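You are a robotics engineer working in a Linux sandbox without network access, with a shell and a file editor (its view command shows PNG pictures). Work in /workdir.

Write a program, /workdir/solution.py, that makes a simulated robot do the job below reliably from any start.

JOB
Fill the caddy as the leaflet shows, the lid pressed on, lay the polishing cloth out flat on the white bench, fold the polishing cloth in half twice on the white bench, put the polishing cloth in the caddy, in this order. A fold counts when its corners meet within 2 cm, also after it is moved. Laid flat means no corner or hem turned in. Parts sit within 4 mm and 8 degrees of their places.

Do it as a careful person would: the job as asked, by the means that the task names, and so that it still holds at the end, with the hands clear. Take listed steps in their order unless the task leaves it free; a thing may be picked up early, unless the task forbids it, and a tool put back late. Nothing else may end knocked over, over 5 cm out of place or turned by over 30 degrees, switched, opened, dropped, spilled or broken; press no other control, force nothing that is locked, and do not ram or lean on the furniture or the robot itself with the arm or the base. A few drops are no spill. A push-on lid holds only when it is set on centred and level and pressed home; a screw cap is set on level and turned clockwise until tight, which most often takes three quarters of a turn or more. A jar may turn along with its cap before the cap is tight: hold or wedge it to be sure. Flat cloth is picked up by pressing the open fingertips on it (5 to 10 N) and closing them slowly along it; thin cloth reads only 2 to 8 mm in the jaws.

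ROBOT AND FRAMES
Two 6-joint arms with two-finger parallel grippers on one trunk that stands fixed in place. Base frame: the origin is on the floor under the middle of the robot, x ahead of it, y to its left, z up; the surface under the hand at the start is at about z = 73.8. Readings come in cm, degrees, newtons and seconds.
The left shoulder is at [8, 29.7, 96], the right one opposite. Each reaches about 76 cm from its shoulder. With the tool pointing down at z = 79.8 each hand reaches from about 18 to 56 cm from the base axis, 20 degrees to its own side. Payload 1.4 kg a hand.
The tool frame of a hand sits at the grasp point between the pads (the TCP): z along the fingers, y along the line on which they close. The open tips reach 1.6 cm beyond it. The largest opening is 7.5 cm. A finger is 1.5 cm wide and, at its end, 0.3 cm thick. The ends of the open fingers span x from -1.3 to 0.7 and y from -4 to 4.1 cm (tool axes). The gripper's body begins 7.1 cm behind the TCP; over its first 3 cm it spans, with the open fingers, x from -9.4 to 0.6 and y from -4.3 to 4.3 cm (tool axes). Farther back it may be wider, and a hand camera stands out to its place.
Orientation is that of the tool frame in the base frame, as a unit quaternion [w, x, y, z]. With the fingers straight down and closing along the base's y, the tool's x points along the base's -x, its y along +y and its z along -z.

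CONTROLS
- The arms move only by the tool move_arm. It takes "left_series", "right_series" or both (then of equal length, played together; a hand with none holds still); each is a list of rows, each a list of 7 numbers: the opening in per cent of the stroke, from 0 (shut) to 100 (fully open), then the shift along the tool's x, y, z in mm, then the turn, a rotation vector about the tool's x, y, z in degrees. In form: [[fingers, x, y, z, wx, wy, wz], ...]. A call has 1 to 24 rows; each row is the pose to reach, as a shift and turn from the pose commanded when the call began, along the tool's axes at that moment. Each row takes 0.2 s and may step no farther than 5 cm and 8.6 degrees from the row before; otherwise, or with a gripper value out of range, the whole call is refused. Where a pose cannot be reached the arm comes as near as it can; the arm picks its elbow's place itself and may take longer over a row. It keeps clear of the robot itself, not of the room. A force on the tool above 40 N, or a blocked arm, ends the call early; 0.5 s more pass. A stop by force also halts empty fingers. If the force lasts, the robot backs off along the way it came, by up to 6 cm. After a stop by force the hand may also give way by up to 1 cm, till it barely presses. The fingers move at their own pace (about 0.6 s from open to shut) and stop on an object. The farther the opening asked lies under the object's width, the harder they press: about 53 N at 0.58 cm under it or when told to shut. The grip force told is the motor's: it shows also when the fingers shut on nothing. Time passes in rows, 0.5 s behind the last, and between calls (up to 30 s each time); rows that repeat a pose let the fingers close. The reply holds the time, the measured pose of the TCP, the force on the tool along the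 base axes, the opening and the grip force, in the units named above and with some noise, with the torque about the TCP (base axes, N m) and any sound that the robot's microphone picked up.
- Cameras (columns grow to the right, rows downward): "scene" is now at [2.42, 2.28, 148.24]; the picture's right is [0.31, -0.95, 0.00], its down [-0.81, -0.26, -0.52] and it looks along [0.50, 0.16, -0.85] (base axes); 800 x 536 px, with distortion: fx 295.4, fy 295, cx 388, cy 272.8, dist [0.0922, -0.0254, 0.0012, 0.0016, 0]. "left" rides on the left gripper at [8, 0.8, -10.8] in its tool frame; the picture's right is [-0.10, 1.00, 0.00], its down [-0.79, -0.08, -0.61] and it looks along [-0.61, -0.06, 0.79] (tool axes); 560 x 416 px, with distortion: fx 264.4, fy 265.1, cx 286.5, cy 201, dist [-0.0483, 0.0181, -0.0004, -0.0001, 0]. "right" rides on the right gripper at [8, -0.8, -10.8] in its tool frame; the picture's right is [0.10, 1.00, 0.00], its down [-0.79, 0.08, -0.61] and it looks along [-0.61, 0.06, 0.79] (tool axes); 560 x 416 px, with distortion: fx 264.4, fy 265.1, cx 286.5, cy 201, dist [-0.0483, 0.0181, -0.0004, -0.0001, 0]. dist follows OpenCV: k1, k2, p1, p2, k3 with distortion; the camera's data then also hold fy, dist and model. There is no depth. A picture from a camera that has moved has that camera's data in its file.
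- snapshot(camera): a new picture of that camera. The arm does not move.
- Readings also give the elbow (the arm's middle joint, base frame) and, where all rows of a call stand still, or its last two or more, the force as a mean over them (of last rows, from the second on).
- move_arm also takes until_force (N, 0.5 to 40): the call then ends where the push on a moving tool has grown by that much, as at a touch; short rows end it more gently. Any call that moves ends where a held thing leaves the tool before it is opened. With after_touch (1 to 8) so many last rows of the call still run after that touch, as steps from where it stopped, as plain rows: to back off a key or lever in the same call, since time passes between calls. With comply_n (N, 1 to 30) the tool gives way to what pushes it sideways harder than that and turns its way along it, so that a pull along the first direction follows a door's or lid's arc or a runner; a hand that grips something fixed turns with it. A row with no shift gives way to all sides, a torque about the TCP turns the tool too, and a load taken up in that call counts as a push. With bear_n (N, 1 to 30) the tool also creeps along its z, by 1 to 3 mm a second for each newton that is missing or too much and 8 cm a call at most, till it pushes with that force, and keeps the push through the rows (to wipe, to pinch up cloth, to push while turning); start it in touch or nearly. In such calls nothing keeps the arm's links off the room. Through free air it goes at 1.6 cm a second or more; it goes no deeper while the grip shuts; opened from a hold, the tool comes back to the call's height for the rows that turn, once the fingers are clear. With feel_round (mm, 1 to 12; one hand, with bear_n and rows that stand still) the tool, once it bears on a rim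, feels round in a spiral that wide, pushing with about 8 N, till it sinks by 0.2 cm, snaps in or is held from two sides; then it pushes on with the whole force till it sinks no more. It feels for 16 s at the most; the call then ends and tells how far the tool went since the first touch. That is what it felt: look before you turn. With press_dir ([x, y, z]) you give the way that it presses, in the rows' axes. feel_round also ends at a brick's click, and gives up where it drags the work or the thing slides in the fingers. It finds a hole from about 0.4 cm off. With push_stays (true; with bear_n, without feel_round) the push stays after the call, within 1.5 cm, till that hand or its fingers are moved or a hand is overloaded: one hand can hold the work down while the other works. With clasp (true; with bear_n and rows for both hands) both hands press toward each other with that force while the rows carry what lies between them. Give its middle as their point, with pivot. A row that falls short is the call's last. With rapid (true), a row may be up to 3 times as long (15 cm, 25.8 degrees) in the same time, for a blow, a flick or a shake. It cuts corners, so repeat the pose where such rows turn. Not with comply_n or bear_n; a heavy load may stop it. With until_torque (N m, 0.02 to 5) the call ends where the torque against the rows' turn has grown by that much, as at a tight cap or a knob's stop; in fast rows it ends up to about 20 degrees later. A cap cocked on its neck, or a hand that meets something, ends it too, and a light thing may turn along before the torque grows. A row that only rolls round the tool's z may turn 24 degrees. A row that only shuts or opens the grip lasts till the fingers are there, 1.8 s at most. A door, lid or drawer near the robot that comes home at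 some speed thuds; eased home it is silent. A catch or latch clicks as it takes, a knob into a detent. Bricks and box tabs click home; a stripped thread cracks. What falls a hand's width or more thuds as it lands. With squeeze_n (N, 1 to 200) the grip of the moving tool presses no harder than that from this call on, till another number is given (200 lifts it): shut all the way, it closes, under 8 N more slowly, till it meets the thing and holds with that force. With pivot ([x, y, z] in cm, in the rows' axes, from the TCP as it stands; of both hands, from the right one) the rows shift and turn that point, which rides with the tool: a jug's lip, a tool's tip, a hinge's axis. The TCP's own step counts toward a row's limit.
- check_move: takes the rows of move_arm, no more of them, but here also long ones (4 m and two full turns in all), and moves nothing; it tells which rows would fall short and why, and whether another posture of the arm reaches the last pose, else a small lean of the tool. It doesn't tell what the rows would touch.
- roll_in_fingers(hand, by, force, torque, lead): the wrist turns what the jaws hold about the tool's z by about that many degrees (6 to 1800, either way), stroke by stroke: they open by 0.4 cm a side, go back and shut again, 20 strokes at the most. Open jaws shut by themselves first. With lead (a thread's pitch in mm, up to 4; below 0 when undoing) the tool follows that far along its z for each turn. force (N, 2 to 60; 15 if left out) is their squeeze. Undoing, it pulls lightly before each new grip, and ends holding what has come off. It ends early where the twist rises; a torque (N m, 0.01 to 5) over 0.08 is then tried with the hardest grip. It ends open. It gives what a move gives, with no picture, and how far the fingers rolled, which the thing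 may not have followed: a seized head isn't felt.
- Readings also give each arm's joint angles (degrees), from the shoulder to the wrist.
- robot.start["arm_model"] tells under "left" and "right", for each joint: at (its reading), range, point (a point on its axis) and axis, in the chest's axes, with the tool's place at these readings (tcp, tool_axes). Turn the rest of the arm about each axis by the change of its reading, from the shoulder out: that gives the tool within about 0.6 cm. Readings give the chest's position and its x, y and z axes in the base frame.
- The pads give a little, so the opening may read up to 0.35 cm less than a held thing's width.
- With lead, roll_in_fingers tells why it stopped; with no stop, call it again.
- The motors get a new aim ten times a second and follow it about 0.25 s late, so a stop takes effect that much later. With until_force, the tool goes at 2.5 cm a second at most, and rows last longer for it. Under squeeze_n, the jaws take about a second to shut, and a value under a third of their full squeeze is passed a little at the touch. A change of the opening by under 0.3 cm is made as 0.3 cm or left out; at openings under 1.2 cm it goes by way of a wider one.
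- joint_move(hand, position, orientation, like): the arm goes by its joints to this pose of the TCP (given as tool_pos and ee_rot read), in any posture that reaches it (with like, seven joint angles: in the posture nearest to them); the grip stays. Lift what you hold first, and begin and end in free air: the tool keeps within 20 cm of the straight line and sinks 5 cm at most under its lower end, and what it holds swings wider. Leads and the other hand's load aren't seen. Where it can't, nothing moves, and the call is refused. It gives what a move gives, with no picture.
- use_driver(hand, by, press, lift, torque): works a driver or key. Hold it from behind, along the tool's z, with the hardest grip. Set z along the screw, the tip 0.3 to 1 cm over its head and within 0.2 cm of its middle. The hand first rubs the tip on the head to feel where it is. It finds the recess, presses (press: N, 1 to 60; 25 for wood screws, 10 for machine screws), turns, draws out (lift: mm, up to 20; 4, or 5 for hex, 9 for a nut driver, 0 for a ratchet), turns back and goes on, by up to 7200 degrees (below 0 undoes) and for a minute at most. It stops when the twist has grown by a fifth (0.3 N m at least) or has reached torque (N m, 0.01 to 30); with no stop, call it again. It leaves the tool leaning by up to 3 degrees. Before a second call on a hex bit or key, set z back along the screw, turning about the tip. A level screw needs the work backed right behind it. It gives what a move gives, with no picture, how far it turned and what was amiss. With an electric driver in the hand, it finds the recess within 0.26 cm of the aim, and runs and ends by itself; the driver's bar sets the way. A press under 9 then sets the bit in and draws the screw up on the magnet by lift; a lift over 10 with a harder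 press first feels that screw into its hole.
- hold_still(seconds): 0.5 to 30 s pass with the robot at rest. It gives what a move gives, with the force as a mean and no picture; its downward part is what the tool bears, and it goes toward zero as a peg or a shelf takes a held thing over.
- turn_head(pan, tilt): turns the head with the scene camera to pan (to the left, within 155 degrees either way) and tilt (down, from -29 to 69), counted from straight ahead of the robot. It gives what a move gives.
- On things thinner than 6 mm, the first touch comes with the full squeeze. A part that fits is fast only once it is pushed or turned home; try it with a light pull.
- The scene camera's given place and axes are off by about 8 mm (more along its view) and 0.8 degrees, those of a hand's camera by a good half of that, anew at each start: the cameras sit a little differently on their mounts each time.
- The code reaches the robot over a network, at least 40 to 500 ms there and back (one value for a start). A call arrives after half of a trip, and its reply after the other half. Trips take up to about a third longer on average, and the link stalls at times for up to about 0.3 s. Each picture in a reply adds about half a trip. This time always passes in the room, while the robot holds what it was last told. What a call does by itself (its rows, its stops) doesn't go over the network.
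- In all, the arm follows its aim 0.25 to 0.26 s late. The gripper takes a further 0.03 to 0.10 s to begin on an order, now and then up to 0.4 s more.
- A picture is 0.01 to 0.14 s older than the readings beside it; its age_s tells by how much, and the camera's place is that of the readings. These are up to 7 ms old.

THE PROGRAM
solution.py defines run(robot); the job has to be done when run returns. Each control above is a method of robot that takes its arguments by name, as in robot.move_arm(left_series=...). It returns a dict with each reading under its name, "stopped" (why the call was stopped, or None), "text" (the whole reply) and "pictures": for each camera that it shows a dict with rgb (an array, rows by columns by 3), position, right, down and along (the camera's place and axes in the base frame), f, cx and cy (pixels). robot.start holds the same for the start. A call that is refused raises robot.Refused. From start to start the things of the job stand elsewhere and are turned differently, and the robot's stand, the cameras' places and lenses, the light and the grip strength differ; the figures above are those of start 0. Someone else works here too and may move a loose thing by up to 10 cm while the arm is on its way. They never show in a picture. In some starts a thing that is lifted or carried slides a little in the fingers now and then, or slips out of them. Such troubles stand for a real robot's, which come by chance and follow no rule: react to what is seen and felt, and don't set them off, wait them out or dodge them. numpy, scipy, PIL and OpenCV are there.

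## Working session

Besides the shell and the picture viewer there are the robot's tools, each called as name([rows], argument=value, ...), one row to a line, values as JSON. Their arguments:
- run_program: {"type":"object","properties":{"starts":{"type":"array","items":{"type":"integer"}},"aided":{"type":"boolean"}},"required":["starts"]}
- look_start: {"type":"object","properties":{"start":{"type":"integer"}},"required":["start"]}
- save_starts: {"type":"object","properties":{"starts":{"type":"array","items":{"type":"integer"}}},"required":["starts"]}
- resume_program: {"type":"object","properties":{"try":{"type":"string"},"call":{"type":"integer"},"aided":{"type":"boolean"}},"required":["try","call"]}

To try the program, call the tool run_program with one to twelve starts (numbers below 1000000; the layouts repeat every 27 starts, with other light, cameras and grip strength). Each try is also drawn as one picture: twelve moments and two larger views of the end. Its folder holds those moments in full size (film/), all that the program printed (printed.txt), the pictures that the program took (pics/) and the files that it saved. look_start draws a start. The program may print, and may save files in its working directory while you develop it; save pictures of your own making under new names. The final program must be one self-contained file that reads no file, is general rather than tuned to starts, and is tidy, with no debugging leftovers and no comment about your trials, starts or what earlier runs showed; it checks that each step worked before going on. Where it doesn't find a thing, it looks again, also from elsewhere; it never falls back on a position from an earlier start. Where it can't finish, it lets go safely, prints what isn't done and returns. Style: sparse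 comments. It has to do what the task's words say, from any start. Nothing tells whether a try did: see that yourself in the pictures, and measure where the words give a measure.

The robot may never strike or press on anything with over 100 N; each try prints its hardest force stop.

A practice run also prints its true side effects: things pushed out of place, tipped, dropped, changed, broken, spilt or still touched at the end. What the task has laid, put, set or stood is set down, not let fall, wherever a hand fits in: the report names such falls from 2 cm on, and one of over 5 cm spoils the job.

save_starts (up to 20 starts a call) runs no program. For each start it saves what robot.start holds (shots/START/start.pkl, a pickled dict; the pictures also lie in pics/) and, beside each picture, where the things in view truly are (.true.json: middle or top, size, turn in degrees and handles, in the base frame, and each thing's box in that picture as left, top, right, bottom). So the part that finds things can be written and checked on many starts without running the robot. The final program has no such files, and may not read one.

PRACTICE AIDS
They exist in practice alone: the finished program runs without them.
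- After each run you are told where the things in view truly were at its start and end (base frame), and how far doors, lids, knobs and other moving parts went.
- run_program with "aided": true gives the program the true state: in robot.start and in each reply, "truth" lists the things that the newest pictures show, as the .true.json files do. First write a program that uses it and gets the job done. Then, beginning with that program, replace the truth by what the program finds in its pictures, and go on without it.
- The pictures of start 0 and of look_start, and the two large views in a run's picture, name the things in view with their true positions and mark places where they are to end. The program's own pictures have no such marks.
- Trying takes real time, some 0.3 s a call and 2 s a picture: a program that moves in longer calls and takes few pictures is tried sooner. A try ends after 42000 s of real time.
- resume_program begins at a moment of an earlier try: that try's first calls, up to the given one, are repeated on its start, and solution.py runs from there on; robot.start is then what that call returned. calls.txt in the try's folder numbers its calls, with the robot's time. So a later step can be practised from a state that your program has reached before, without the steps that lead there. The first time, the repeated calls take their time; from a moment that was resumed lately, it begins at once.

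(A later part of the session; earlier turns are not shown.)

View /workdir/v/a.png

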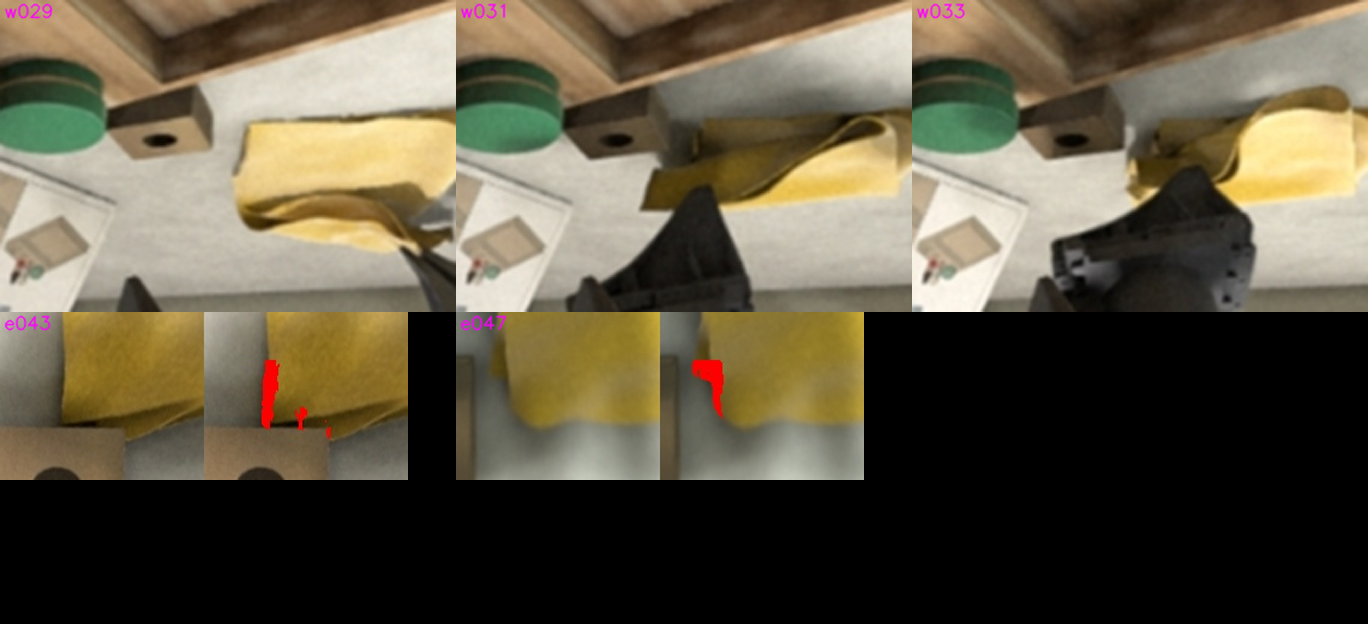

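```bash
cd /workdir/dev; cat cloth.py
```

```text
# ---------------------------------------------------------------- laying out and folding

TURNED_IN = 1.4
HANG = {1: 46.0, 2: 37.0}
Pinch = namedtuple("Pinch", "aside short low bank bite force half lift thick")
TIP = Pinch(aside=1.0, short=1.5, low=1.4, bank=0, bite=2.9, force=5, half=1.1, lift=0.6, thick=9)
HEM = Pinch(aside=3.3, short=1.0, low=1.9, bank=BANK, bite=3.0, force=6.5, half=1.4, lift=0.5, thick=0.55)
SINGLE = Sweep(start=11.8, end=2.8, aside=2.8, bite=1.8, bank=36, short=1.35, low=2.1, thickness=0.1, dislike=(0.8, 0, 2.5))
RAISED = SINGLE._replace(start=9.5, dislike=(0.3, 0, 0.7))
DOUBLE = Sweep(start=11.5, end=3.2, aside=3.2, bite=2.1, bank=42, short=2.0, low=2.3, thickness=0.245, dislike=(0.3, 0, 1.8), width=FOLDED)
STACK = DOUBLE._replace(end=2.5, aside=0.0, bite=2.5, bank=45, short=4.7, low=3.0, thickness=0.395, dislike=(3, 0, 1.8), pointed=True)
SKEW = 1.5
ARC = ((16, 8), (10.5, 7.7), (5.5, 5), (1.8, 1.7), (0, 0))
SWING = ((90, 1.6), (75, 1.8), (60, 1.8), (45, 1.8), (30, 1.7), (15, 1.2), (0, 0))
RAISE = ((-0.5, 0, 45), (1, 6, 25), (5, 15, 0), (5, 26, 0))
TRAIL = ((18, 26, 0), (18.7, 16, 0), (11.5, 12, 10), (4, 5.5, 30), (0, 0, 45))


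def first_fold(grip, corner, mate, tow, skew=0.0):
    """Up and back, which tows the far hem into reach, and then over onto that hem.

    A slight skew leaves the lower layer the length that it needs to go round the second crease."""
    lift = [grip.holding(corner, *step) for step in ((1.2, 5, 22), (10.4 - tow, 14, 15))]
    mate = mate.swung(skew, mate.at(CLOTH_SIDE / 2, CLOTH_SIDE / 2))
    return lift + [grip.holding(mate, back, rise, 3) for back, rise in ARC]


def second_fold(grip, corner, mate):
    """The loose corners go low round the middle of the loose hems, so that the first crease is never bent on edge."""
    far = grip.aside > FOLDED / 2
    mate = mate.shifted(mate.along * (-0.4 if far else 0.3) + mate.inward * 0.4)
    pivot, way_round = mate.at(FOLDED * far, FOLDED), mate.spin * (-1 if far else 1)
    lifted = grip.holding(corner, 0.3, 0.6, grip.bank)
    swing = [grip.holding(mate.swung(way_round * angle, pivot), 0.3 * rise, rise, 40) for angle, rise in SWING]
    return [lifted, moved((lifted + swing[0]) / 2, UP * 2.5)] + swing


def stowing(grip, corner, place):
    """The folded cloth is hung up by its four corners and trailed into the tray."""
    return [grip.holding(corner, *step) for step in RAISE] + [grip.holding(place, *step) for step in TRAIL]


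class Folder(Pincher):
    def __init__(self, robot):
        super().__init__(robot)
        self.released, self.sides, self.fumbled, self.stale, self.onward = [], [], [], 0, UP

    # Seeing

    def overview(self):
        view = self.look()
        for name in ("caddy", "stand"):
            if name not in self.world.on or self.observe(view, name, 0.6) < 0.35:
                self.track(view, name)
        return view

    def see_cloth(self):
        """The cloth's outline on the bench, from the head."""
        zone = self.bench @ pose(p=[-12, 0, 0.1])
        self.park(watch=plane_grid(zone @ pose(p=[0, 16, 0]), (22, 30), 4).reshape(-1, 3))
        pan, tilt = self.state["head pan, tilt"]
        for turn in (0, 15, -15):
            if turn:
                self.read(self.robot.turn_head(pan=pan + turn, tilt=tilt))
            view = self.overview()
            bare = ~view.hull(apply(inv(view.T) @ self.world.place("caddy"), SHAPES["caddy"].corners), 2)
            outline = Outline(view, zone, (27, 49), bare)
            if outline.area > 30:
                self.heap = heap_points(view, self.bench, bare)
                dbg("cloth", self, outline, self.sides)
                return outline
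        raise Trouble("the cloth wasn't found")

    def close_look(self, hand, point):
        view = self.look(hand)
        for name in ("caddy", "stand"):
            if name in self.world.on and self.in_sight(view, name) > 0.7:
                self.observe(view, name, 0.65)
        outline = Outline(view, pose(self.bench[:3, :3], self.grounded(point) + UP * 0.15), (20, 20), ~self.cover(view, "bench"))
        dbg("close", self, view, outline)
        return outline

    def grounded(self, point):
        return np.r_[point[:2], self.world.level]

    def crowding(self, points):
        """How badly cloth at these points would lie."""
        inside = apply(inv(self.bench), points)[:, 0].min() + BENCH_HALF[0]
        return (max(0, 4.5 - self.distance(points + UP, ["cloth"]).min()) / 1.5) ** 2 + max(0, 2.5 - inside) ** 2

    def find_site(self):
        """Where to lay the cloth so that it can be folded, even if it comes to lie a little off; x is the way from the robot."""
        def rough(T):
            total = self.crowding(apply(T, square)) + (heading(T[:3, 0]) / 70) ** 2
            for hand in HANDS:
                corners = apply(T, np.array([[-1, SIDE[hand], 0], [1, SIDE[hand], 0]]) * 13.5)
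                far = norm((corners - arm_root(hand)) * LEVEL)
                wall = BENCH_HALF[1] - apply(inv(self.bench), corners)[:, 1]
                total += (np.maximum([(far - 50) / 9, (far - 66) / 1.5, (28 - far) / 4, (16 - wall) / 5], 0) ** 2).sum()
            return total

        def misses(T):
            near = zip(HANDS, square_hems(T, CLOTH_SIDE)[3])
            return sum(min([12] + [cost for cost, *_ in self.grips_on(SINGLE._replace(hand=hand), corner, lambda grip: [grip.holding(corner, 1, 9, 20)])])
                       for hand, corner in near)

        square = plane_grid(pose(), [CLOTH_SIDE / 2] * 2, CLOTH_SIDE / 10).reshape(-1, 3)
        spots = plane_grid(pose(p=[-11, 19, 0]), (8, 12), 2).reshape(-1, 3)
        sites = [self.bench @ pose(rot_z(turn), spot) for spot in spots for turn in range(-30, 111, 10)]
        best = (np.inf,)
        for cost, site in sorted(zip(map(rough, sites), sites), key=by_score)[:200]:
            for share, shift, turn in ((0.5, 0, 0), (0.3, -2.5, -6), (0.3, -2.5, 6), (0.2, 3, 0)):
                cost += share * misses(site @ pose(rot_z(turn), [shift, -turn / 3, 0])) if cost < best[0] else 0
            cost += min(self.plan_first(square_hems(site, CLOTH_SIDE))[0] / 2, 25) if cost + 1 < best[0] else 1
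            best = min(best, (cost, site), key=by_score)
        dbg("site", self, *best)
        return best[1]

    # Laying out

    def take(self, stances, find, inward, grip):
        """Pinches the cloth where a close look shows it to be. Gives the stances used."""
        hands, used, deeper = list(stances), {}, 0.0
        for hand in hands:
            self.hover(hand, stances[hand], grip.bite + MARGIN)
        for _ in range(3):
            for hand in hands:
                used[hand] = find(hand, self.close_look(hand, stances[hand][:3]))
                if used[hand] is None:
                    raise Slip("the cloth wasn't where it had been seen")
            self.pinch({hand: moved(used[hand], inward * deeper) for hand in hands}, inward, grip)
            if not all(map(self.has_cloth, hands)):
                grip = grip._replace(force=grip.force + 2, half=0.7 * grip.half, lift=0.5 * grip.lift)
                deeper += 0.6
            hands = [hand for hand in hands if not self.has_cloth(hand) or self.gap(hand) > grip.thick]
            for hand in hands:
                self.carry({hand: [moved(used[hand], UP * 0.8)]}, 1.0)
                self.jaws(hand, grip.bite + MARGIN)
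                self.carry({hand: [drawn_back(used[hand])]})
            for hand in HANDS:
                self.sync(hand)
            if not hands:
                return used
        raise Slip("the cloth wasn't gripped")

    def take_tip(self, hand, stance, tip):
        def find(_, outline):
            point = outline.tip(tip.point, tip.inward)
            if point is not None:
                return moved(stance, (point - tip.point) * LEVEL)
            return stance if outline.share(stance[:3] + BALL)[1] > 0.3 else None

        stance = banked(stance, 4 * left_of(toward(stance[3])) @ tip.inward)
        self.take({hand: stance}, find, tip.inward, TIP)

    def take_hem(self, ways, corners):
        def find(hand, outline):
            found = outline.corner(corners[hand])
            dbg("corner", self, outline, corners[hand], found)
            return found and gone_along(ways[hand][0], corners[hand], found)

        self.take({hand: way[0] for hand, way in ways.items()}, find, corners["left"].inward, HEM)

    def tip_stances(self, tips):
        """For pinching tips of the cloth. Two hands close across the line between them."""
        between, stances = np.mean([tip.point for tip in tips.values()], 0), {}
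        for hand, tip in tips.items():
            along = unit(between - tip.point) if len(tips) == 2 else tip.inward
            bite = tip.inward * 0.8 + along * 0.9 if tip.square > 0.3 and len(tips) == 2 else tip.inward * 1.7
            stances[hand] = stance_at(self.grounded(tip.point + bite), heading(along))
        return stances

    def lift_ways(self, starts, middle):
        """Ways from these stances up to over the site, and down again there."""
        between = np.mean([start[:3] for start in starts.values()], 0)
        turn = wrap(heading(self.site[:3, 1]) - heading(starts["left"][:3] - between)) if len(starts) == 2 else 0.0
        stages = ((between, 0, 0), (0.5 * (between + middle), 20, 0.3),
                  (self.site[:3, 3], HANG[len(starts)], 1), (self.site[:3, 3], 1, 1))
        return {hand: [stance_at(self.grounded(at) + UP * height + rot_z(share * turn) @ (start[:3] - between), start[3] + share * turn)
                       for at, height, share in stages] for hand, start in starts.items()}

    def hem_ways(self, outline, corners):
        """For lifting the cloth by a hem, clear of any corner that is turned in."""
        starts = {}
        for hand, corner in corners.items():
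            point = corner.at(max(HEM.aside, 1.4 * outline.lack(corner) + 2.2), (HEM.bite - MARGIN) / 2)
            starts[hand] = stance_at(self.grounded(point), heading(corner.along), bank=4 * corner.spin)
        return self.choose(self.lift_ways(starts, outline.points.mean(0)), 24, flip=0.5)

    def best_hold(self, outline, luck):
        """What to lift the cloth by: best of all a straight, smooth hem, else tips."""
        tips = [tip for tip in outline.vertices() if apply(inv(self.bench), tip.point + tip.inward * 1.9)[0] > 0.5 - BENCH_HALF[0]]
        worth, middle = {}, outline.points.mean(0)
        for tip in tips:
            before = [square for point, square in self.released if norm((point - tip.point) * LEVEL) < 7]
            tip.square = max([tip.square] + [0.6 * square for square in before])
            worth[tip] = min(tip.square, 0.6) - (0.3 + 0.4 * self.stale) * bool(before) + luck()
        holds = [(worth[tip] - 0.6, {hand: tip}) for tip in tips for hand in HANDS]
        for a, b in itertools.permutations(tips, 2):
            span, bulge = norm(a.point - b.point) / CLOTH_SIDE, outline.bulge(a, b)
            hem = min(span, 1) * (0.5 + min(max(a.square, b.square), 0.6)) / (1 + (bulge / 1.5) ** 2)
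            if span > 0.4:
                holds.append((worth[a] + worth[b] + (hem if span < 1.07 else -1.0), {"left": a, "right": b}))
        hems = outline.hems() if outline.area > 0.7 * CLOTH_SIDE ** 2 and self.stale % 3 < 2 else []
        for a, b in hems:
            lacks = outline.lack(a), outline.lack(b)
            if 0.92 < norm(a.point - b.point) / CLOTH_SIDE < 1.07 and outline.stray(a, b) < 1.0 and max(lacks) < 3.6:
                value = 4.2 - outline.ruffle(a, b) / min(outline.ruffle(*ends) for ends in hems) - 0.12 * sum(lacks) + luck()
                holds += [(value, dict(zip(HANDS, ends))) for ends in ((a, b), (b, a))]
        best = (-np.inf, None, None)
        for value, hold in sorted(holds, key=lambda entry: -entry[0]):
            if value > best[0]:
                if isinstance(hold.get("left"), Corner):
                    cost, ways = self.hem_ways(outline, hold)
                else:
                    cost, ways = self.choose(self.lift_ways(self.tip_stances(hold), middle), 80, flip=0.5)
                dbg("hold", self, value, cost, hold)
                if value - 0.25 * cost > best[0]:
                    best = (value - 0.25 * cost, hold, ways)
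        if best[1] is None:
            raise Trouble("no hand reaches the cloth")
        return best[1:]

    def span(self):
        return norm(self.stance["left"][:3] - self.stance["right"][:3])

    def stretch(self):
        """Moves the hands apart till the cloth holds them back."""
        def spans():
            return self.span(), norm(self.tips("left") - self.tips("right"))

        def widen(by):
            self.carry({hand: [moved(self.stance[hand], self.site[:3, 1] * SIDE[hand] * by / 2)] for hand in HANDS})

        asked, got = spans()
        while asked - got < 1.7 and got < 41 and all(map(self.has_cloth, HANDS)):
            widen(1.6)
            asked, got = spans()
        dbg("stretch", self, asked, got)
        widen(got + 0.7 - asked)

    def plan_trail(self, turns, runs, half, grip, ending):
        """The best way to lower the hanging cloth while drawing it along, so that it trails out flat.

        Gives the ways, which go on as the ending says, and the corner that will lie behind each hand."""
        hands = [hand for hand in HANDS if self.has_cloth(hand)]
        across, trials = self.site[:3, 1], []
        drop = HANG[len(hands)] - 10
        for turn, aside, run, drag in itertools.product(turns, (0, 3, -3, 6, -6), runs, (12, 8, 4)):
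            way = rot_z(turn) @ self.site[:3, 0]
            middle = self.site[:3, 3] + way * run + across * aside
            strip = plane_grid(pose(rot_z(heading(way)), middle), half, 1)
            cost = self.crowding(strip.reshape(-1, 3)) + max(0, 2 - self.distance(strip[0] - way * drag + UP, ["cloth"]).min())
            cost += (aside / 4) ** 2 + (3 * run / np.ptp(runs)) ** 2 - 2 * abs(way @ across) - drag / 2
            trials.append((cost, way, middle - way * half[0], drag))
        best = (np.inf,)
        for cost, way, hem, drag in sorted(trials, key=by_score):
            if cost + 3 < best[0]:
                ways, corners = {}, {}
                for hand in hands:
                    out = across * SIDE[hand] * (len(hands) - 1)
                    corners[hand] = Corner(hem + out * half[1], -out, way)
                    azimuth, tilt = self.stance[hand][3:5]
                    azimuth += wrap(heading(way) + 90 - azimuth, 180)
                    ways[hand] = [stance_at(corners[hand].at(grip.aside, x, drop + z), azimuth, tilt) for x, z in ((-drag, 2), (4, -2.7))]
                    ways[hand] += ending(corners[hand], azimuth)
                strain, ways = self.choose(ways, 24 if grip.bank else 80, pinching=False)
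                best = min(best, (cost + strain, ways, corners), key=by_score)
        if np.isinf(best[0]):
< truncated lines 273-447 >
...t += self.clash(min(map(apart, a[2][:6] + a[2][6:7] * 6 + a[2][6:], [pin[2]] * 6 + b[2])))
                    best = min(best, (cost, [a[1], b[1]], pin[1]), key=by_score)
        return best

    def plan_first(self, hems):
        """Gives (cost, each hand's grip with its corner and that one's mate, the pin, how far to tow, the second fold's way)."""
        best = (np.inf,)
        for pairs, tow in itertools.product(facing(hems), (16, 12, 8, 3)):
            holds = [(hand, corner, mate.shifted(mate.inward * (tow - 1))) for hand, (corner, mate) in zip(HANDS, pairs)]
            strip = np.array([holds[0][2].at(0, FOLDED), holds[1][2].at(0, FOLDED), holds[1][2].point, holds[0][2].point])
            cost = self.crowding(np.linspace(strip, np.roll(strip, 1, 0), 8).reshape(-1, 3))
            strain, *plan = self.plan_hem(holds, lambda *hold: first_fold(*hold, tow)) if cost + 1 < best[0] else [np.inf]
            if cost + strain + 0.5 < best[0]:
                later, *second = self.plan_second(hems_of(strip), pairs[0][0].inward)
                onward = second[1].inward if second else pairs[0][0].along
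                best = min(best, (cost + strain + min(later, 30), *plan, tow, onward), key=by_score)
        return best

    def plan_second(self, hems, side, onward=UP):
        """Gives (cost, grip, corner, its mate, the other hand's stance)."""
        best = (np.inf,)
        for (corner, mate), hand in itertools.product(sum(facing(hems), []), HANDS):
            if abs(corner.along @ side) < 0.7:
                continue
            grip = DOUBLE._replace(hand=hand, aside=FOLDED - 3.6 if corner.along @ side > 0 else DOUBLE.aside)
            for cost, grip, balls in self.grips_on(grip, corner, lambda grip: second_fold(grip, corner, mate)):
                cost += 12 * (corner.inward @ onward < -0.5)
                if cost + 0.3 < best[0]:
                    extra, pin = self.plan_pin(OTHER[hand], corner.at(FOLDED / 2, 17), corner, balls)
                    best = min(best, (cost + extra, grip, corner, mate, pin), key=by_score)
        return best

    def tray_corners(self, spin):
        caddy = self.world.place("caddy")
        middle = pose(caddy[:3, :3], self.grounded(apply(caddy, TRAY_MIDDLE)))
        return [corner for corner in sum(square_hems(middle, FOLDED), ()) if corner.spin == spin]

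    def plan_stow(self, loose):
        """Gives (cost, grip, corner, which of the tray's corners it goes to, the other hand's stance)."""
        best = (np.inf,)
        for corner, hand in itertools.product((loose, loose.turned()), HANDS):
            for cost, grip, balls in self.grips_on(STACK._replace(hand=hand), corner):
                if cost + 0.3 < best[0]:
                    extra, pin = self.plan_pin(OTHER[hand], corner.at(FOLDED / 2, 12), corner, balls)
                    for index, place in enumerate(self.tray_corners(corner.spin) if cost + extra < best[0] else []):
                        strain = self.strain(hand, stowing(grip, corner, place), 0)[0]
                        best = min(best, (cost + extra + strain, grip, corner, index, pin), key=by_score)
        return best

    def plan_shove(self, loose):
        """How to push and turn the folded cloth so that it can be stowed. Gives (cost, ways, turn)."""
        start, trials = self.grounded(loose.at(FOLDED / 2, FOLDED / 2)), []
        root = min(map(arm_root, HANDS), key=lambda root: norm(root - self.world.place("caddy")[:3, 3]))
        rim = np.array([toward(angle) for angle in range(0, 360, 20)]) * 0.65 * FOLDED
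        for spot, hand, extra in itertools.product(plane_grid(pose(p=start), (12, 12), 4).reshape(-1, 3), HANDS, (0, 25, -25, 50, -50)):
            turn = wrap(heading(spot - root) + extra - heading(loose.diagonal))
            ahead = heading((start + spot) / 2 - arm_root(hand))
            for tilt in (0, 15, 30):
                way = np.linspace(stance_at(start, ahead - turn / 2, tilt), stance_at(spot, ahead + turn / 2, tilt), 5)
                if not any(self.reach(hand, stance)[1] for stance in way[[0, -1]]):
                    cost = self.crowding(spot + rim) + norm(spot - start) / 15 + abs(turn) / 90 + (abs(extra) + tilt) / 50
                    trials.append((cost + max(0, norm((spot - root) * LEVEL) - 54) / 3, hand, way, turn))
                    break
        best = (np.inf,)
        for count, (cost, hand, way, turn) in enumerate(sorted(trials, key=by_score)[:80]):
            if cost + count / 5 < best[0] and self.strain(hand, way, 1)[0] < 3:
                stows = [self.plan_stow(loose.swung(turn + error, start).shifted(way[-1, :3] - start))[0] for error in (-8, 8)]
                best = min(best, (cost + min(stows) + min(np.ptp(np.minimum(stows, 99)), 6) / 2, {hand: way}, turn), key=by_score)
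        return best

    # Folding and stowing

    def find_corner(self, grip, corner):
        outline = self.close_look(grip.hand, corner.point)
        found = outline.corner(corner, grip.width)
        dbg("corner", self, outline, corner, found)
        return found

    def take_layers(self, grip, corner):
        """Sweeps a hem till all its layers are in the jaws. Gives the corner as it was seen."""
        hand = grip.hand
        for bank, press, least in ((15, 3.5, 0.9), (22, 3, 0.7), (10, 4.5, 0.4), (18, 2, 0)):
            found = self.find_corner(grip, corner)
            if not found or norm(found.point - corner.point) > 6.5:
                raise Slip("the cloth wasn't where it had been seen")
            corner = found
            self.sweep(grip, corner, bank, press / (2 if grip.pointed else 1), least)
            if self.has_cloth(hand) and grip.thickness < self.gap(hand) < grip.thickness + 0.4:
                return corner
            self.carry({hand: [moved(self.stance[hand], UP)]})
            self.let_go([hand], -corner.inward)
            self.sync(hand)
            self.carry({hand: [drawn_back(grip.watching(corner))]})
        self.fumbled = [hand]
        raise Blocked("the cloth's hem wasn't gripped")

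    def take_pinned(self, grip, corner, pin):
        other = OTHER[grip.hand]
        self.hover(grip.hand, grip.watching(corner), WIDE)
        self.hover(other, pin, WIDE)
        self.touch(other, pin, 4)
        try:
            return self.take_layers(grip, corner)
        finally:
            self.carry({other: [moved(pin, UP * 6 + corner.inward * 3)]})

    def take_both(self, holds, pin):
        """The first hand takes its corner and lifts it, which raises the hem for the second."""
        first, second = map(list, holds)
        first[1] = self.take_pinned(*first[:2], pin)
        self.lead({first[0].hand: [first[0].holding(first[1], 0, 1, first[0].bank), first[0].holding(first[1], 1.2, 5, 22)]})
        for hand in HANDS:
            self.sync(hand)
        self.carry({second[0].hand: [drawn_back(second[0].watching(second[1]))]}, free=True)
        second[1] = self.take_layers(*second[:2])
        return first, second

    def lead(self, ways, step=1.2):
        self.carry({hand: [self.eased(hand, stance) for stance in way] for hand, way in ways.items()}, step, free=True)
        if not all(map(self.has_cloth, ways)):
            raise Slip("the cloth has slipped")

    def close_fold(self, hands, mate):
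        self.lead({hand: [self.stance[hand]] for hand in hands})
        dbg("tell", self, "down", hands[0], mate)
        self.let_go(hands, -mate.inward, 6.5 - max(0, self.stance[hands[0]][5] * mate.spin) / 20)
        dbg("tell", self, "off", hands[0], mate)
        self.sides.append(-mate.inward)

    def fold_once(self, outline):
        cost, *plan = self.plan_first(outline.hems())
        dbg("fold", self, cost, plan)
        if np.isinf(cost):
            raise Blocked("the cloth lies badly for folding")
        holds, pin, tow, self.onward = plan
        skew = SKEW * np.sign(left_of(holds[0][1].inward) @ self.onward)
        holds = self.take_both(holds, pin)
        span = self.span()
        for stage in (slice(1), slice(1, 4), slice(4, 5), slice(5, 6), slice(6, 7)):
            if stage.stop > 4:
                holds = [(grip, corner, self.find_corner(grip, mate) or mate) for grip, corner, mate in holds]
            ways = {hold[0].hand: np.array(first_fold(*hold, tow, skew)[stage]) for hold in holds}
            between = ways["left"][:, :3] - ways["right"][:, :3]
            for hand, way in ways.items():
                way[:, :3] += SIDE[hand] * (unit(between) * span - between) / 2
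            self.lead(ways)
            for hand in HANDS:
                self.sync(hand)
        self.close_fold(list(ways), holds[0][2])

    def corners_apart(self, loose):
        """How far the folded cloth's four corners lie apart, by a look along each of their hems."""
        widths = []
        for corner in (loose, loose.turned()):
            eyes = [(cost + height / 6, corner.at(run, -0.5, height))
                    for (run, cost), height in itertools.product(((-11, 0), (-6, 0.7), (8, 3), (16, 3.5)), (17, 21))]
            hand = self.vantage(HANDS, eyes, corner.at(1, 1))
            widths.append(stagger(self.look(hand), corner) if hand else np.nan)
            dbg("apart", self, corner, widths[-1])
        return 0.95 * norm(np.nan_to_num(widths, nan=1.0))

    def lay_over(self, grip, corner, mate):
        """Swings the held hem onto its mate. The other hand looks on from outside, to set the loose corners on each other."""
        hand, other, way = grip.hand, OTHER[grip.hand], second_fold(grip, corner, mate)
        loose = Corner(mate.at(FOLDED, 0), -mate.along, mate.inward) if grip.aside > FOLDED / 2 else mate
        beyond = moved(way[-1], UP - 2 * loose.along) * [1, 1, 1, 1, 1, 0.35]
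        self.lead({hand: way[:1]})
        self.sync(hand)
        dbg("tell", self, "lift", hand, corner)
        eyes = [(far / 12 + aside / 6 + 5 * slope - 4, loose.at(aside, -far, 2 + slope * far))
                for far, slope, aside in itertools.product((28, 34, 40), (0.4, 0.5, 0.62), (0, 5, 10))]
        if not self.vantage([other], eyes, loose.at(0, 0, 2), [self.reach(hand, stance)[0] for stance in way + [withdrawn(way[-1], -mate.inward)]]):
            self.make_way({hand: way})
            return self.lead({hand: way[1:]}, 1.0)
        self.lead({hand: way[1:4]}, 1.0)
        dbg("side", self, hand, loose)
        self.lead({hand: way[4:-1] + [beyond]}, 1.0)
        dbg("side", self, hand, loose)
        self.lead({hand: way[-1:]}, 1.0)
        dbg("side", self, hand, loose)

    def fold_again(self, outline):
        cost, *plan = self.plan_second(outline.hems(), self.sides[0], self.onward)
        dbg("fold", self, cost, plan)
        if cost > 9 and self.slide_strip(outline, cost):
            return
        if cost > 30:
            raise Blocked("the cloth lies badly for folding")
        grip, corner, mate, pin = plan
        self.make_way({grip.hand: [grip.watching(mate)]})
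        self.hover(grip.hand, grip.watching(mate), WIDE)
        mate = self.find_corner(grip, mate)
        if not mate:
            raise Slip("the cloth wasn't where it had been seen")
        self.lay_over(grip, self.take_pinned(grip, corner, pin), mate)
        self.close_fold([grip.hand], mate)

    def stow(self, outline):
        """Lays the folded cloth in the tray, or turns it for that. Gives whether it is in."""
        loose = max(outline.hem(self.sides[0]), key=lambda corner: corner.point @ self.sides[1])
        self.sides[:] = -loose.inward, -loose.along
        cost, *plan = self.plan_stow(loose)
        dbg("fold", self, cost, plan)
        if cost > 5:
            better, *shove = self.plan_shove(loose)
            dbg("lay", self, better, shove and shove[0])
            if better + 1 < cost:
                ways, turn = shove
                self.shove(ways)
                self.sides[:] = [rot_z(turn) @ side for side in self.sides]
                return False
        if np.isinf(cost):
            raise Blocked("the folded cloth can't be brought to the caddy")
        grip, corner, index, pin = plan
        corner = self.take_pinned(grip, corner, pin)
        for stage in (slice(1), slice(1, len(RAISE))):
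            way = stowing(grip, corner, self.tray_corners(corner.spin)[index])
            self.lead({grip.hand: way[stage]})
            self.sync(grip.hand)
            dbg("tell", self, "lift", grip.hand, corner)
            self.make_way({grip.hand: way})
        self.overview()
        place = self.tray_corners(corner.spin)[index]
        ways = {grip.hand: stowing(grip, corner, place)[len(RAISE):]}
        self.settle(ways)
        self.lead(ways, 1.0)
        dbg("tell", self, "down", grip.hand, place)
        self.let_go([grip.hand], -place.diagonal)
        dbg("tell", self, "off", grip.hand, place)
        return True

    def put_down(self):
        """After a mishap: lowers what the hands hold of the cloth onto the bench."""
        hands = [hand for hand in HANDS if self.has_cloth(hand)]
        if hands:
            self.carry({hand: [np.r_[self.grounded(self.stance[hand]) + UP * 1.5, self.stance[hand][3:]]] for hand in hands})
            self.let_go(hands, np.zeros(3))

    def lay_flat(self, outline, anew):
        """Lifts and lays the cloth till it lies flat with no corner or hem turned in. Gives its outline."""
        self.site = self.find_site()
        area, dice = 0.0, np.random.default_rng(0)
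        for lays in range(30):
            try:
                if outline.flaw([]) < 1 + 0.03 * lays and (lays or not anew):
                    outline = self.tidy(outline)
                    if outline.flaw([]) < 1.2 + 0.03 * lays and all(outline.lack(corner) < TURNED_IN for corner, _ in outline.hems()):
                        return outline
                self.stale, area = (self.stale + 1) * (abs(outline.area - area) < 40), outline.area
                self.spread(outline, lambda: dice.normal(0, 0.03 + 0.06 * self.stale))
            except Slip as slip:
                dbg("slip", self, slip)
                self.put_down()
            outline = self.see_cloth()
        raise Trouble("the cloth doesn't lie flat")

    def pack_cloth(self):
        """Takes the cloth on, step by step, from whatever state it is seen in."""
        sides, blocked = self.sides, 0
        for _ in range(24):
            outline, astray = self.see_cloth(), blocked > 1
            while sides and (astray or outline.flaw(sides) > 2.4):
                sides.pop()
            try:
                if not sides:
                    self.fold_once(self.lay_flat(outline, astray))
                elif len(sides) == 1:
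                    self.fold_again(outline)
                elif self.stow(outline):
                    return
                blocked = 0
            except Slip as slip:
                dbg("slip", self, slip)
                blocked = blocked % 2 + isinstance(slip, Blocked)
                self.put_down()
        raise Trouble("the cloth isn't folded")
```

```bash
cd /workdir/dev; cat job.py; cat opt.py; cat build.py; wc -l *.py | tail -5; nproc; free -g
```

```text
# ---------------------------------------------------------------- the job

def run(robot):
    rig = Folder(robot)
    undone = list(PARTS) + ["cloth"]
    try:
        rig.find_room()
        for hand in HANDS:
            rig.calibrate(hand)
        for name in PARTS:
            rig.fit(name)
            dbg("stage", rig, name)
            undone.remove(name)
        rig.pack_cloth()
        undone.remove("cloth")
    except (Trouble, robot.Refused) as trouble:
        print(f"Stopped, as {trouble}. Not packed: {', '.join(undone)}.")
        with contextlib.suppress(Trouble, robot.Refused):
            rig.unload()
            rig.put_down()
    if "bench" in rig.world.slot:
        rig.park()
    dbg("end", rig)

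MAXN = 18; DOWN = 1; LIMIT = 3600
import sys,re,os
mods=['kin','view','shapes','body','world','find','rig','parts']+[m for m in ('outline','hands','cloth') if os.path.exists(f'/workdir/dev/{m}.py')]
final=sys.argv[1]=='final'
src=''.join(open(f'/workdir/dev/{m}.py').read() for m in mods+(['job'] if final else sys.argv[1:]+['cdbg','debug']))
if final: src=re.sub(r'(?m)^ *dbg\(.*\n','',src)
compile(src,'solution.py','exec')
import ast,collections
tree=ast.parse(''.join(open(f'/workdir/dev/{m}.py').read() for m in mods));cls={c.name:c for c in tree.body if isinstance(c,ast.ClassDef)};names=[];attrs=set();c=cls['Folder']
while c:
    names+=[f.name for f in c.body if isinstance(f,ast.FunctionDef)];attrs|={a.attr for a in ast.walk(c) if isinstance(a,ast.Attribute) and isinstance(a.ctx,ast.Store) and getattr(a.value,'id','')=='self'};c=c.bases and cls[c.bases[0].id]
top=[n.name for n in tree.body if isinstance(n,(ast.FunctionDef,ast.ClassDef))]+[t.id for n in tree.body if isinstance(n,ast.Assign) for t in n.targets if isinstance(t,ast.Name)]
dup=[n for L in (names+list(attrs),top) for n,k in collections.Counter(L).items() if k>1 and n!='__init__']
assert not dup,dup
open('/workdir/solution.py','w').write(src);print(src.count('\n'),'lines')
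    18 x6.py
    16 x7.py
     7 zm.py
     9 zo.py
 10445 total
2
               total        used        free      shared  buff/cache   available
Mem:               3           0           3           0           0           3
Swap:              0           0           0
```

```bash
cd /workdir/dev; sed -n 270,450p cloth.py
```

```text
                best = min(best, (cost + strain, ways, corners), key=by_score)
        if np.isinf(best[0]):
            raise Slip("there is no way to lay the cloth")
        dbg("lay", self, *best[:2])
        return best[1:]

    def settle(self, ways):
        """Goes to the start of the ways and lets the hanging cloth swing out."""
        self.carry({hand: way[:1] for hand, way in ways.items()}, 1.2, free=True)
        self.read(self.robot.hold_still(seconds=2.5))

    def onto(self, corner, grip, azimuth, course):
        """The way on which a held hem comes down onto a corner, with the fingers pointing ever more toward the cloth."""
        azimuth += wrap(heading(corner.inward) + 90 - azimuth, 180)
        bank = grip.bank * np.sign(left_of(toward(azimuth)) @ corner.inward)
        return [stance_at(corner.at(grip.aside, grip.short + back, grip.low + z), azimuth, bank=bank * share) for back, z, share in course]

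    def lay(self, hands, turns, grip):
        def ending(corner, azimuth):
            return self.onto(Corner(corner.at(0, length), corner.along, -corner.inward), grip, azimuth, ((6, 3.5, 0.7), (0, 0, 1)))

        length = HANG[len(hands)] - 7
        width = self.span() + 2 * grip.aside if len(hands) == 2 else 12.0
        ways, corners = self.plan_trail(turns, range(-6, 9, 3), (length / 2, width / 2), grip, ending)
        self.settle(ways)
        self.carry({hand: way[1:] for hand, way in ways.items()})
        self.let_go(hands, corners[hands[0]].inward)
        return {hand: way[-1, :3] for hand, way in ways.items()}

    def spread(self, outline, luck):
        """Lifts the cloth by one or two tips and lays it down again, more open and with its other side up."""
        hold, ways = self.best_hold(outline, luck)
        by_hem = isinstance(hold.get("left"), Corner)
        squares = {hand: 0.6 if by_hem else tip.square for hand, tip in hold.items()}
        self.released = [(tip.point, 0.0) for tip in hold.values()]
        if by_hem:
            self.take_hem(ways, hold)
        for hand in [] if by_hem else sorted(hold, key=lambda hand: -squares[hand]):
            self.take_tip(hand, ways[hand][0], hold[hand])
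        self.carry({hand: way[1:3] for hand, way in ways.items()})
        if len(hold) == 2:
            self.stretch()
        hands = [hand for hand in hold if self.has_cloth(hand)]
        if not hands:
            raise Slip("the cloth has slipped")
        self.park([hand for hand in hold if hand not in hands])
        if len(hands) == 2 and outline.area > 0.45 * CLOTH_SIDE ** 2:
            a, b = hold["left"].point, hold["right"].point
            behind = (outline.points.mean(0) - a) @ left_of(a - b) > 0
            ends = self.lay(hands, [180 * behind], HEM if by_hem else TIP)
        else:
            ends = self.lay(hands, range(0, 360, 180 if len(hands) == 2 else 30), TIP)
        self.released = [(ends[hand], squares[hand]) for hand in hands]

    def skim(self, hand, stance, outward):
        """Opens the jaws on the cloth: one finger pins it, while the other skims outward over it."""
        self.touch(hand, stance, 6)
        self.play({hand: [(self.pushing(hand, self.reach(hand, moved(self.stance[hand], outward * 0.6 * gap))[0], -UP * 6), gap)
                          for gap in np.linspace(self.grip[hand], STROKE, 12)[1:]]})
        self.stance[hand] = moved(stance, outward * 0.6 * STROKE)
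        self.carry({hand: [moved(self.stance[hand], UP * 4), drawn_back(stance)]})

    def smooth(self, corner, lack):
        """Looks closely at a corner and strokes it open if need be."""
        start = stance_at(self.grounded(corner.point + corner.diagonal * 5), heading(corner.diagonal) + 90)
        cost, ways = min((self.choose({hand: [start]}, 28, flip=0.5) for hand in HANDS), key=by_score)
        dbg("lay", self, cost, ways)
        if not ways:
            return
        (hand, (start,)), = ways.items()
        start[5] = -3 * np.sign(left_of(toward(start[3])) @ corner.diagonal)
        outward = np.sign(start[5]) * left_of(toward(start[3]))
        self.make_way(ways)
        self.hover(hand, start, 0.5)
        for run, aside in ((min(2.4 * lack + 2, 8.5), 0), (5, 0.5), (4.5, -0.5)) if lack > TURNED_IN else ((4.5, 0),):
            outline = self.close_look(hand, corner.point)
            found = outline.corner(corner) or corner
            dbg("corner", self, outline, corner, found); dbg("lack", self, float(outline.lack(found)))
            if not 0.7 < outline.lack(found) < lack + 2:
                break
            start[:3] = self.grounded(found.at(0.7 + aside, 0.7 - aside) - outward * (run - 1))
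            self.skim(hand, start, outward)
            self.jaws(hand, 0.5)

    def shove(self, ways):
        """Presses the open fingers on the cloth and slides it along."""
        self.make_way(ways)
        rows, pushes = {}, {}
        for hand, way in ways.items():
            self.hover(hand, way[0], STROKE)
        for hand, way in ways.items():
            self.touch(hand, way[0], 4)
            rise, run = UP * (self.tips(hand)[2] - way[0, 2]), way[-1, :3] - way[0, :3]
            rows[hand] = [(self.reach(hand, moved(stance, rise))[0], STROKE) for stance in np.linspace(way[0], way[-1], 36)]
            pushes[hand], self.stance[hand] = 3 * run / max(norm(run), 3) - 4 * UP, way[-1]
        self.follow(rows, False, pushes)
        dbg("shoved", self, [self.tips(hand) - way[-1, :3] for hand, way in ways.items()])
        self.carry({hand: [drawn_back(way[-1])] for hand, way in ways.items()})

    def slide(self, start, goal, spots):
        """Slides the cloth to another pose, with the hands on a spot and its mirror image. Gives whether they could."""
        trials = [{hand: np.linspace(*[stance_at(self.grounded(apply(T, [x, y * SIDE[hand], 0])), heading(T[:3, 0])) for T in (start, goal)], 3)
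                   for hand in HANDS} for x, y in spots]
        cost, ways = min((self.choose(trial, 80, flip=2) for trial in trials), key=by_score)
        dbg("lay", self, cost, ways); dbg("align", self, float(heading(start[:3, 0]) - heading(goal[:3, 0])), start[:2, 3] - goal[:2, 3])
        if ways:
            self.shove(ways)
        return bool(ways)

    def slide_to_site(self, outline):
        """Draws the spread cloth onto the site by its leading side, if it is easier to fold there. Gives its outline."""
        hems, site = outline.hems(), self.site
        if self.plan_first(hems)[0] < self.plan_first(square_hems(site, CLOTH_SIDE))[0] + 2.5:
            return outline
        turn = wrap(heading(hems[0][0].along) - heading(site[:3, 0]), 90)
        start = pose(rot_z(turn) @ site[:3, :3], outline.quad().mean(0))
        lead = np.clip(4 * (inv(start) @ site)[0, 3], -9, 9)
        return self.see_cloth() if self.slide(start, site, [(lead, 9.5), (0.85 * lead, 8)]) else outline

    def slide_strip(self, outline, cost):
        """Slides the once folded cloth to where the second fold has most leeway. Gives whether it did."""
        def rate(T):
            return self.crowding(apply(T, rim)) + self.plan_second(hems_of(apply(T, quad)), T[:3, 0], self.onward)[0]

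        start = pose(rot_z(heading(-outline.hem(self.sides[0])[0].inward)), outline.quad().mean(0))
        quad, rim = apply(inv(start), outline.quad()), apply(inv(start), outline.points[::8])
        moves = list(itertools.product((-3, 0, 3, 6), range(-9, 10, 3), (-12, 0, 12)))
        goals = [start @ pose(rot_z(turn), [x, y, 0]) for x, y, turn in moves]
        costs = np.minimum([rate(goal) for goal in goals], 30)
        best = np.argmin(costs + ndimage.uniform_filter(costs.reshape(4, 7, 3)).ravel() + norm(np.divide(moves, (5, 5, 12))))
        return costs[best] < min(cost, 30) - 4 and self.slide(start, goals[best], [(0, 9)])

    def tidy(self, outline):
        outline = self.slide_to_site(outline)
        blunt = [corner for corner, _ in outline.hems() if outline.lack(corner) > 0.45]
        for corner in blunt:
            self.smooth(corner, outline.lack(corner))
        return self.see_cloth() if blunt else outline

    # Planning the folds

    def grips_on(self, grip, corner, onward=lambda grip: []):
        """The tilts at which a hand can sweep a hem and go on, as (cost, grip, the arm's balls on the way)."""
        for cost, tilt in zip(grip.dislike, (0, 12, 24)):
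            grip = grip._replace(tilt=tilt)
            course = grip.course(corner)
            strain, balls = self.strain(grip.hand, course + onward(grip), len(course))
            if balls:
                yield cost + strain + max(0, 40 * self.wedging(grip, corner) - tilt) / 5, grip, balls

    def plan_pin(self, hand, point, corner, balls):
        """How a hand holds the cloth down while the other sweeps a hem. Gives (cost, stance)."""
        cost, ways = self.choose({hand: [stance_at(point + UP * 0.2, heading(-corner.inward), 24)]}, 80, flip=2, passing=balls[:6])
        return cost, ways and ways[hand][0]

    def plan_hem(self, holds, onward):
        """How the hands take a hem by its corners, one after the other. Gives (cost, the holds with their grips, the pin)."""
        def options(grip, hand, corner, *more):
            return [(cost, (grip, corner, *more), balls)
                    for cost, grip, balls in self.grips_on(grip._replace(hand=hand), corner, lambda grip: onward(grip, corner, *more))]

        def pins(hand, corner, *_):
            for tilt in (12, 24, 36):
                stance = SINGLE._replace(hand=hand, tilt=tilt).stance(corner, 2, 6, 0, 0)
                cost, balls = self.strain(hand, [stance], 1)
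                if balls:
                    yield cost + tilt / 100, stance, balls[0]

        best = (np.inf,)
        for first, second in (holds, holds[::-1]):
            firsts = options(SINGLE, *first)
            seconds = firsts and options(RAISED, *second)
            pinned = seconds and list(pins(*second))
            for a, b, pin in itertools.product(firsts, seconds, pinned):
                cost = a[0] + b[0] + pin[0] + 3 * (first[0] in self.fumbled)
                if cost < best[0]:
                    cost += self.clash(min(map(apart, a[2][:6] + a[2][6:7] * 6 + a[2][6:], [pin[2]] * 6 + b[2])))
                    best = min(best, (cost, [a[1], b[1]], pin[1]), key=by_score)
        return best

    def plan_first(self, hems):
```

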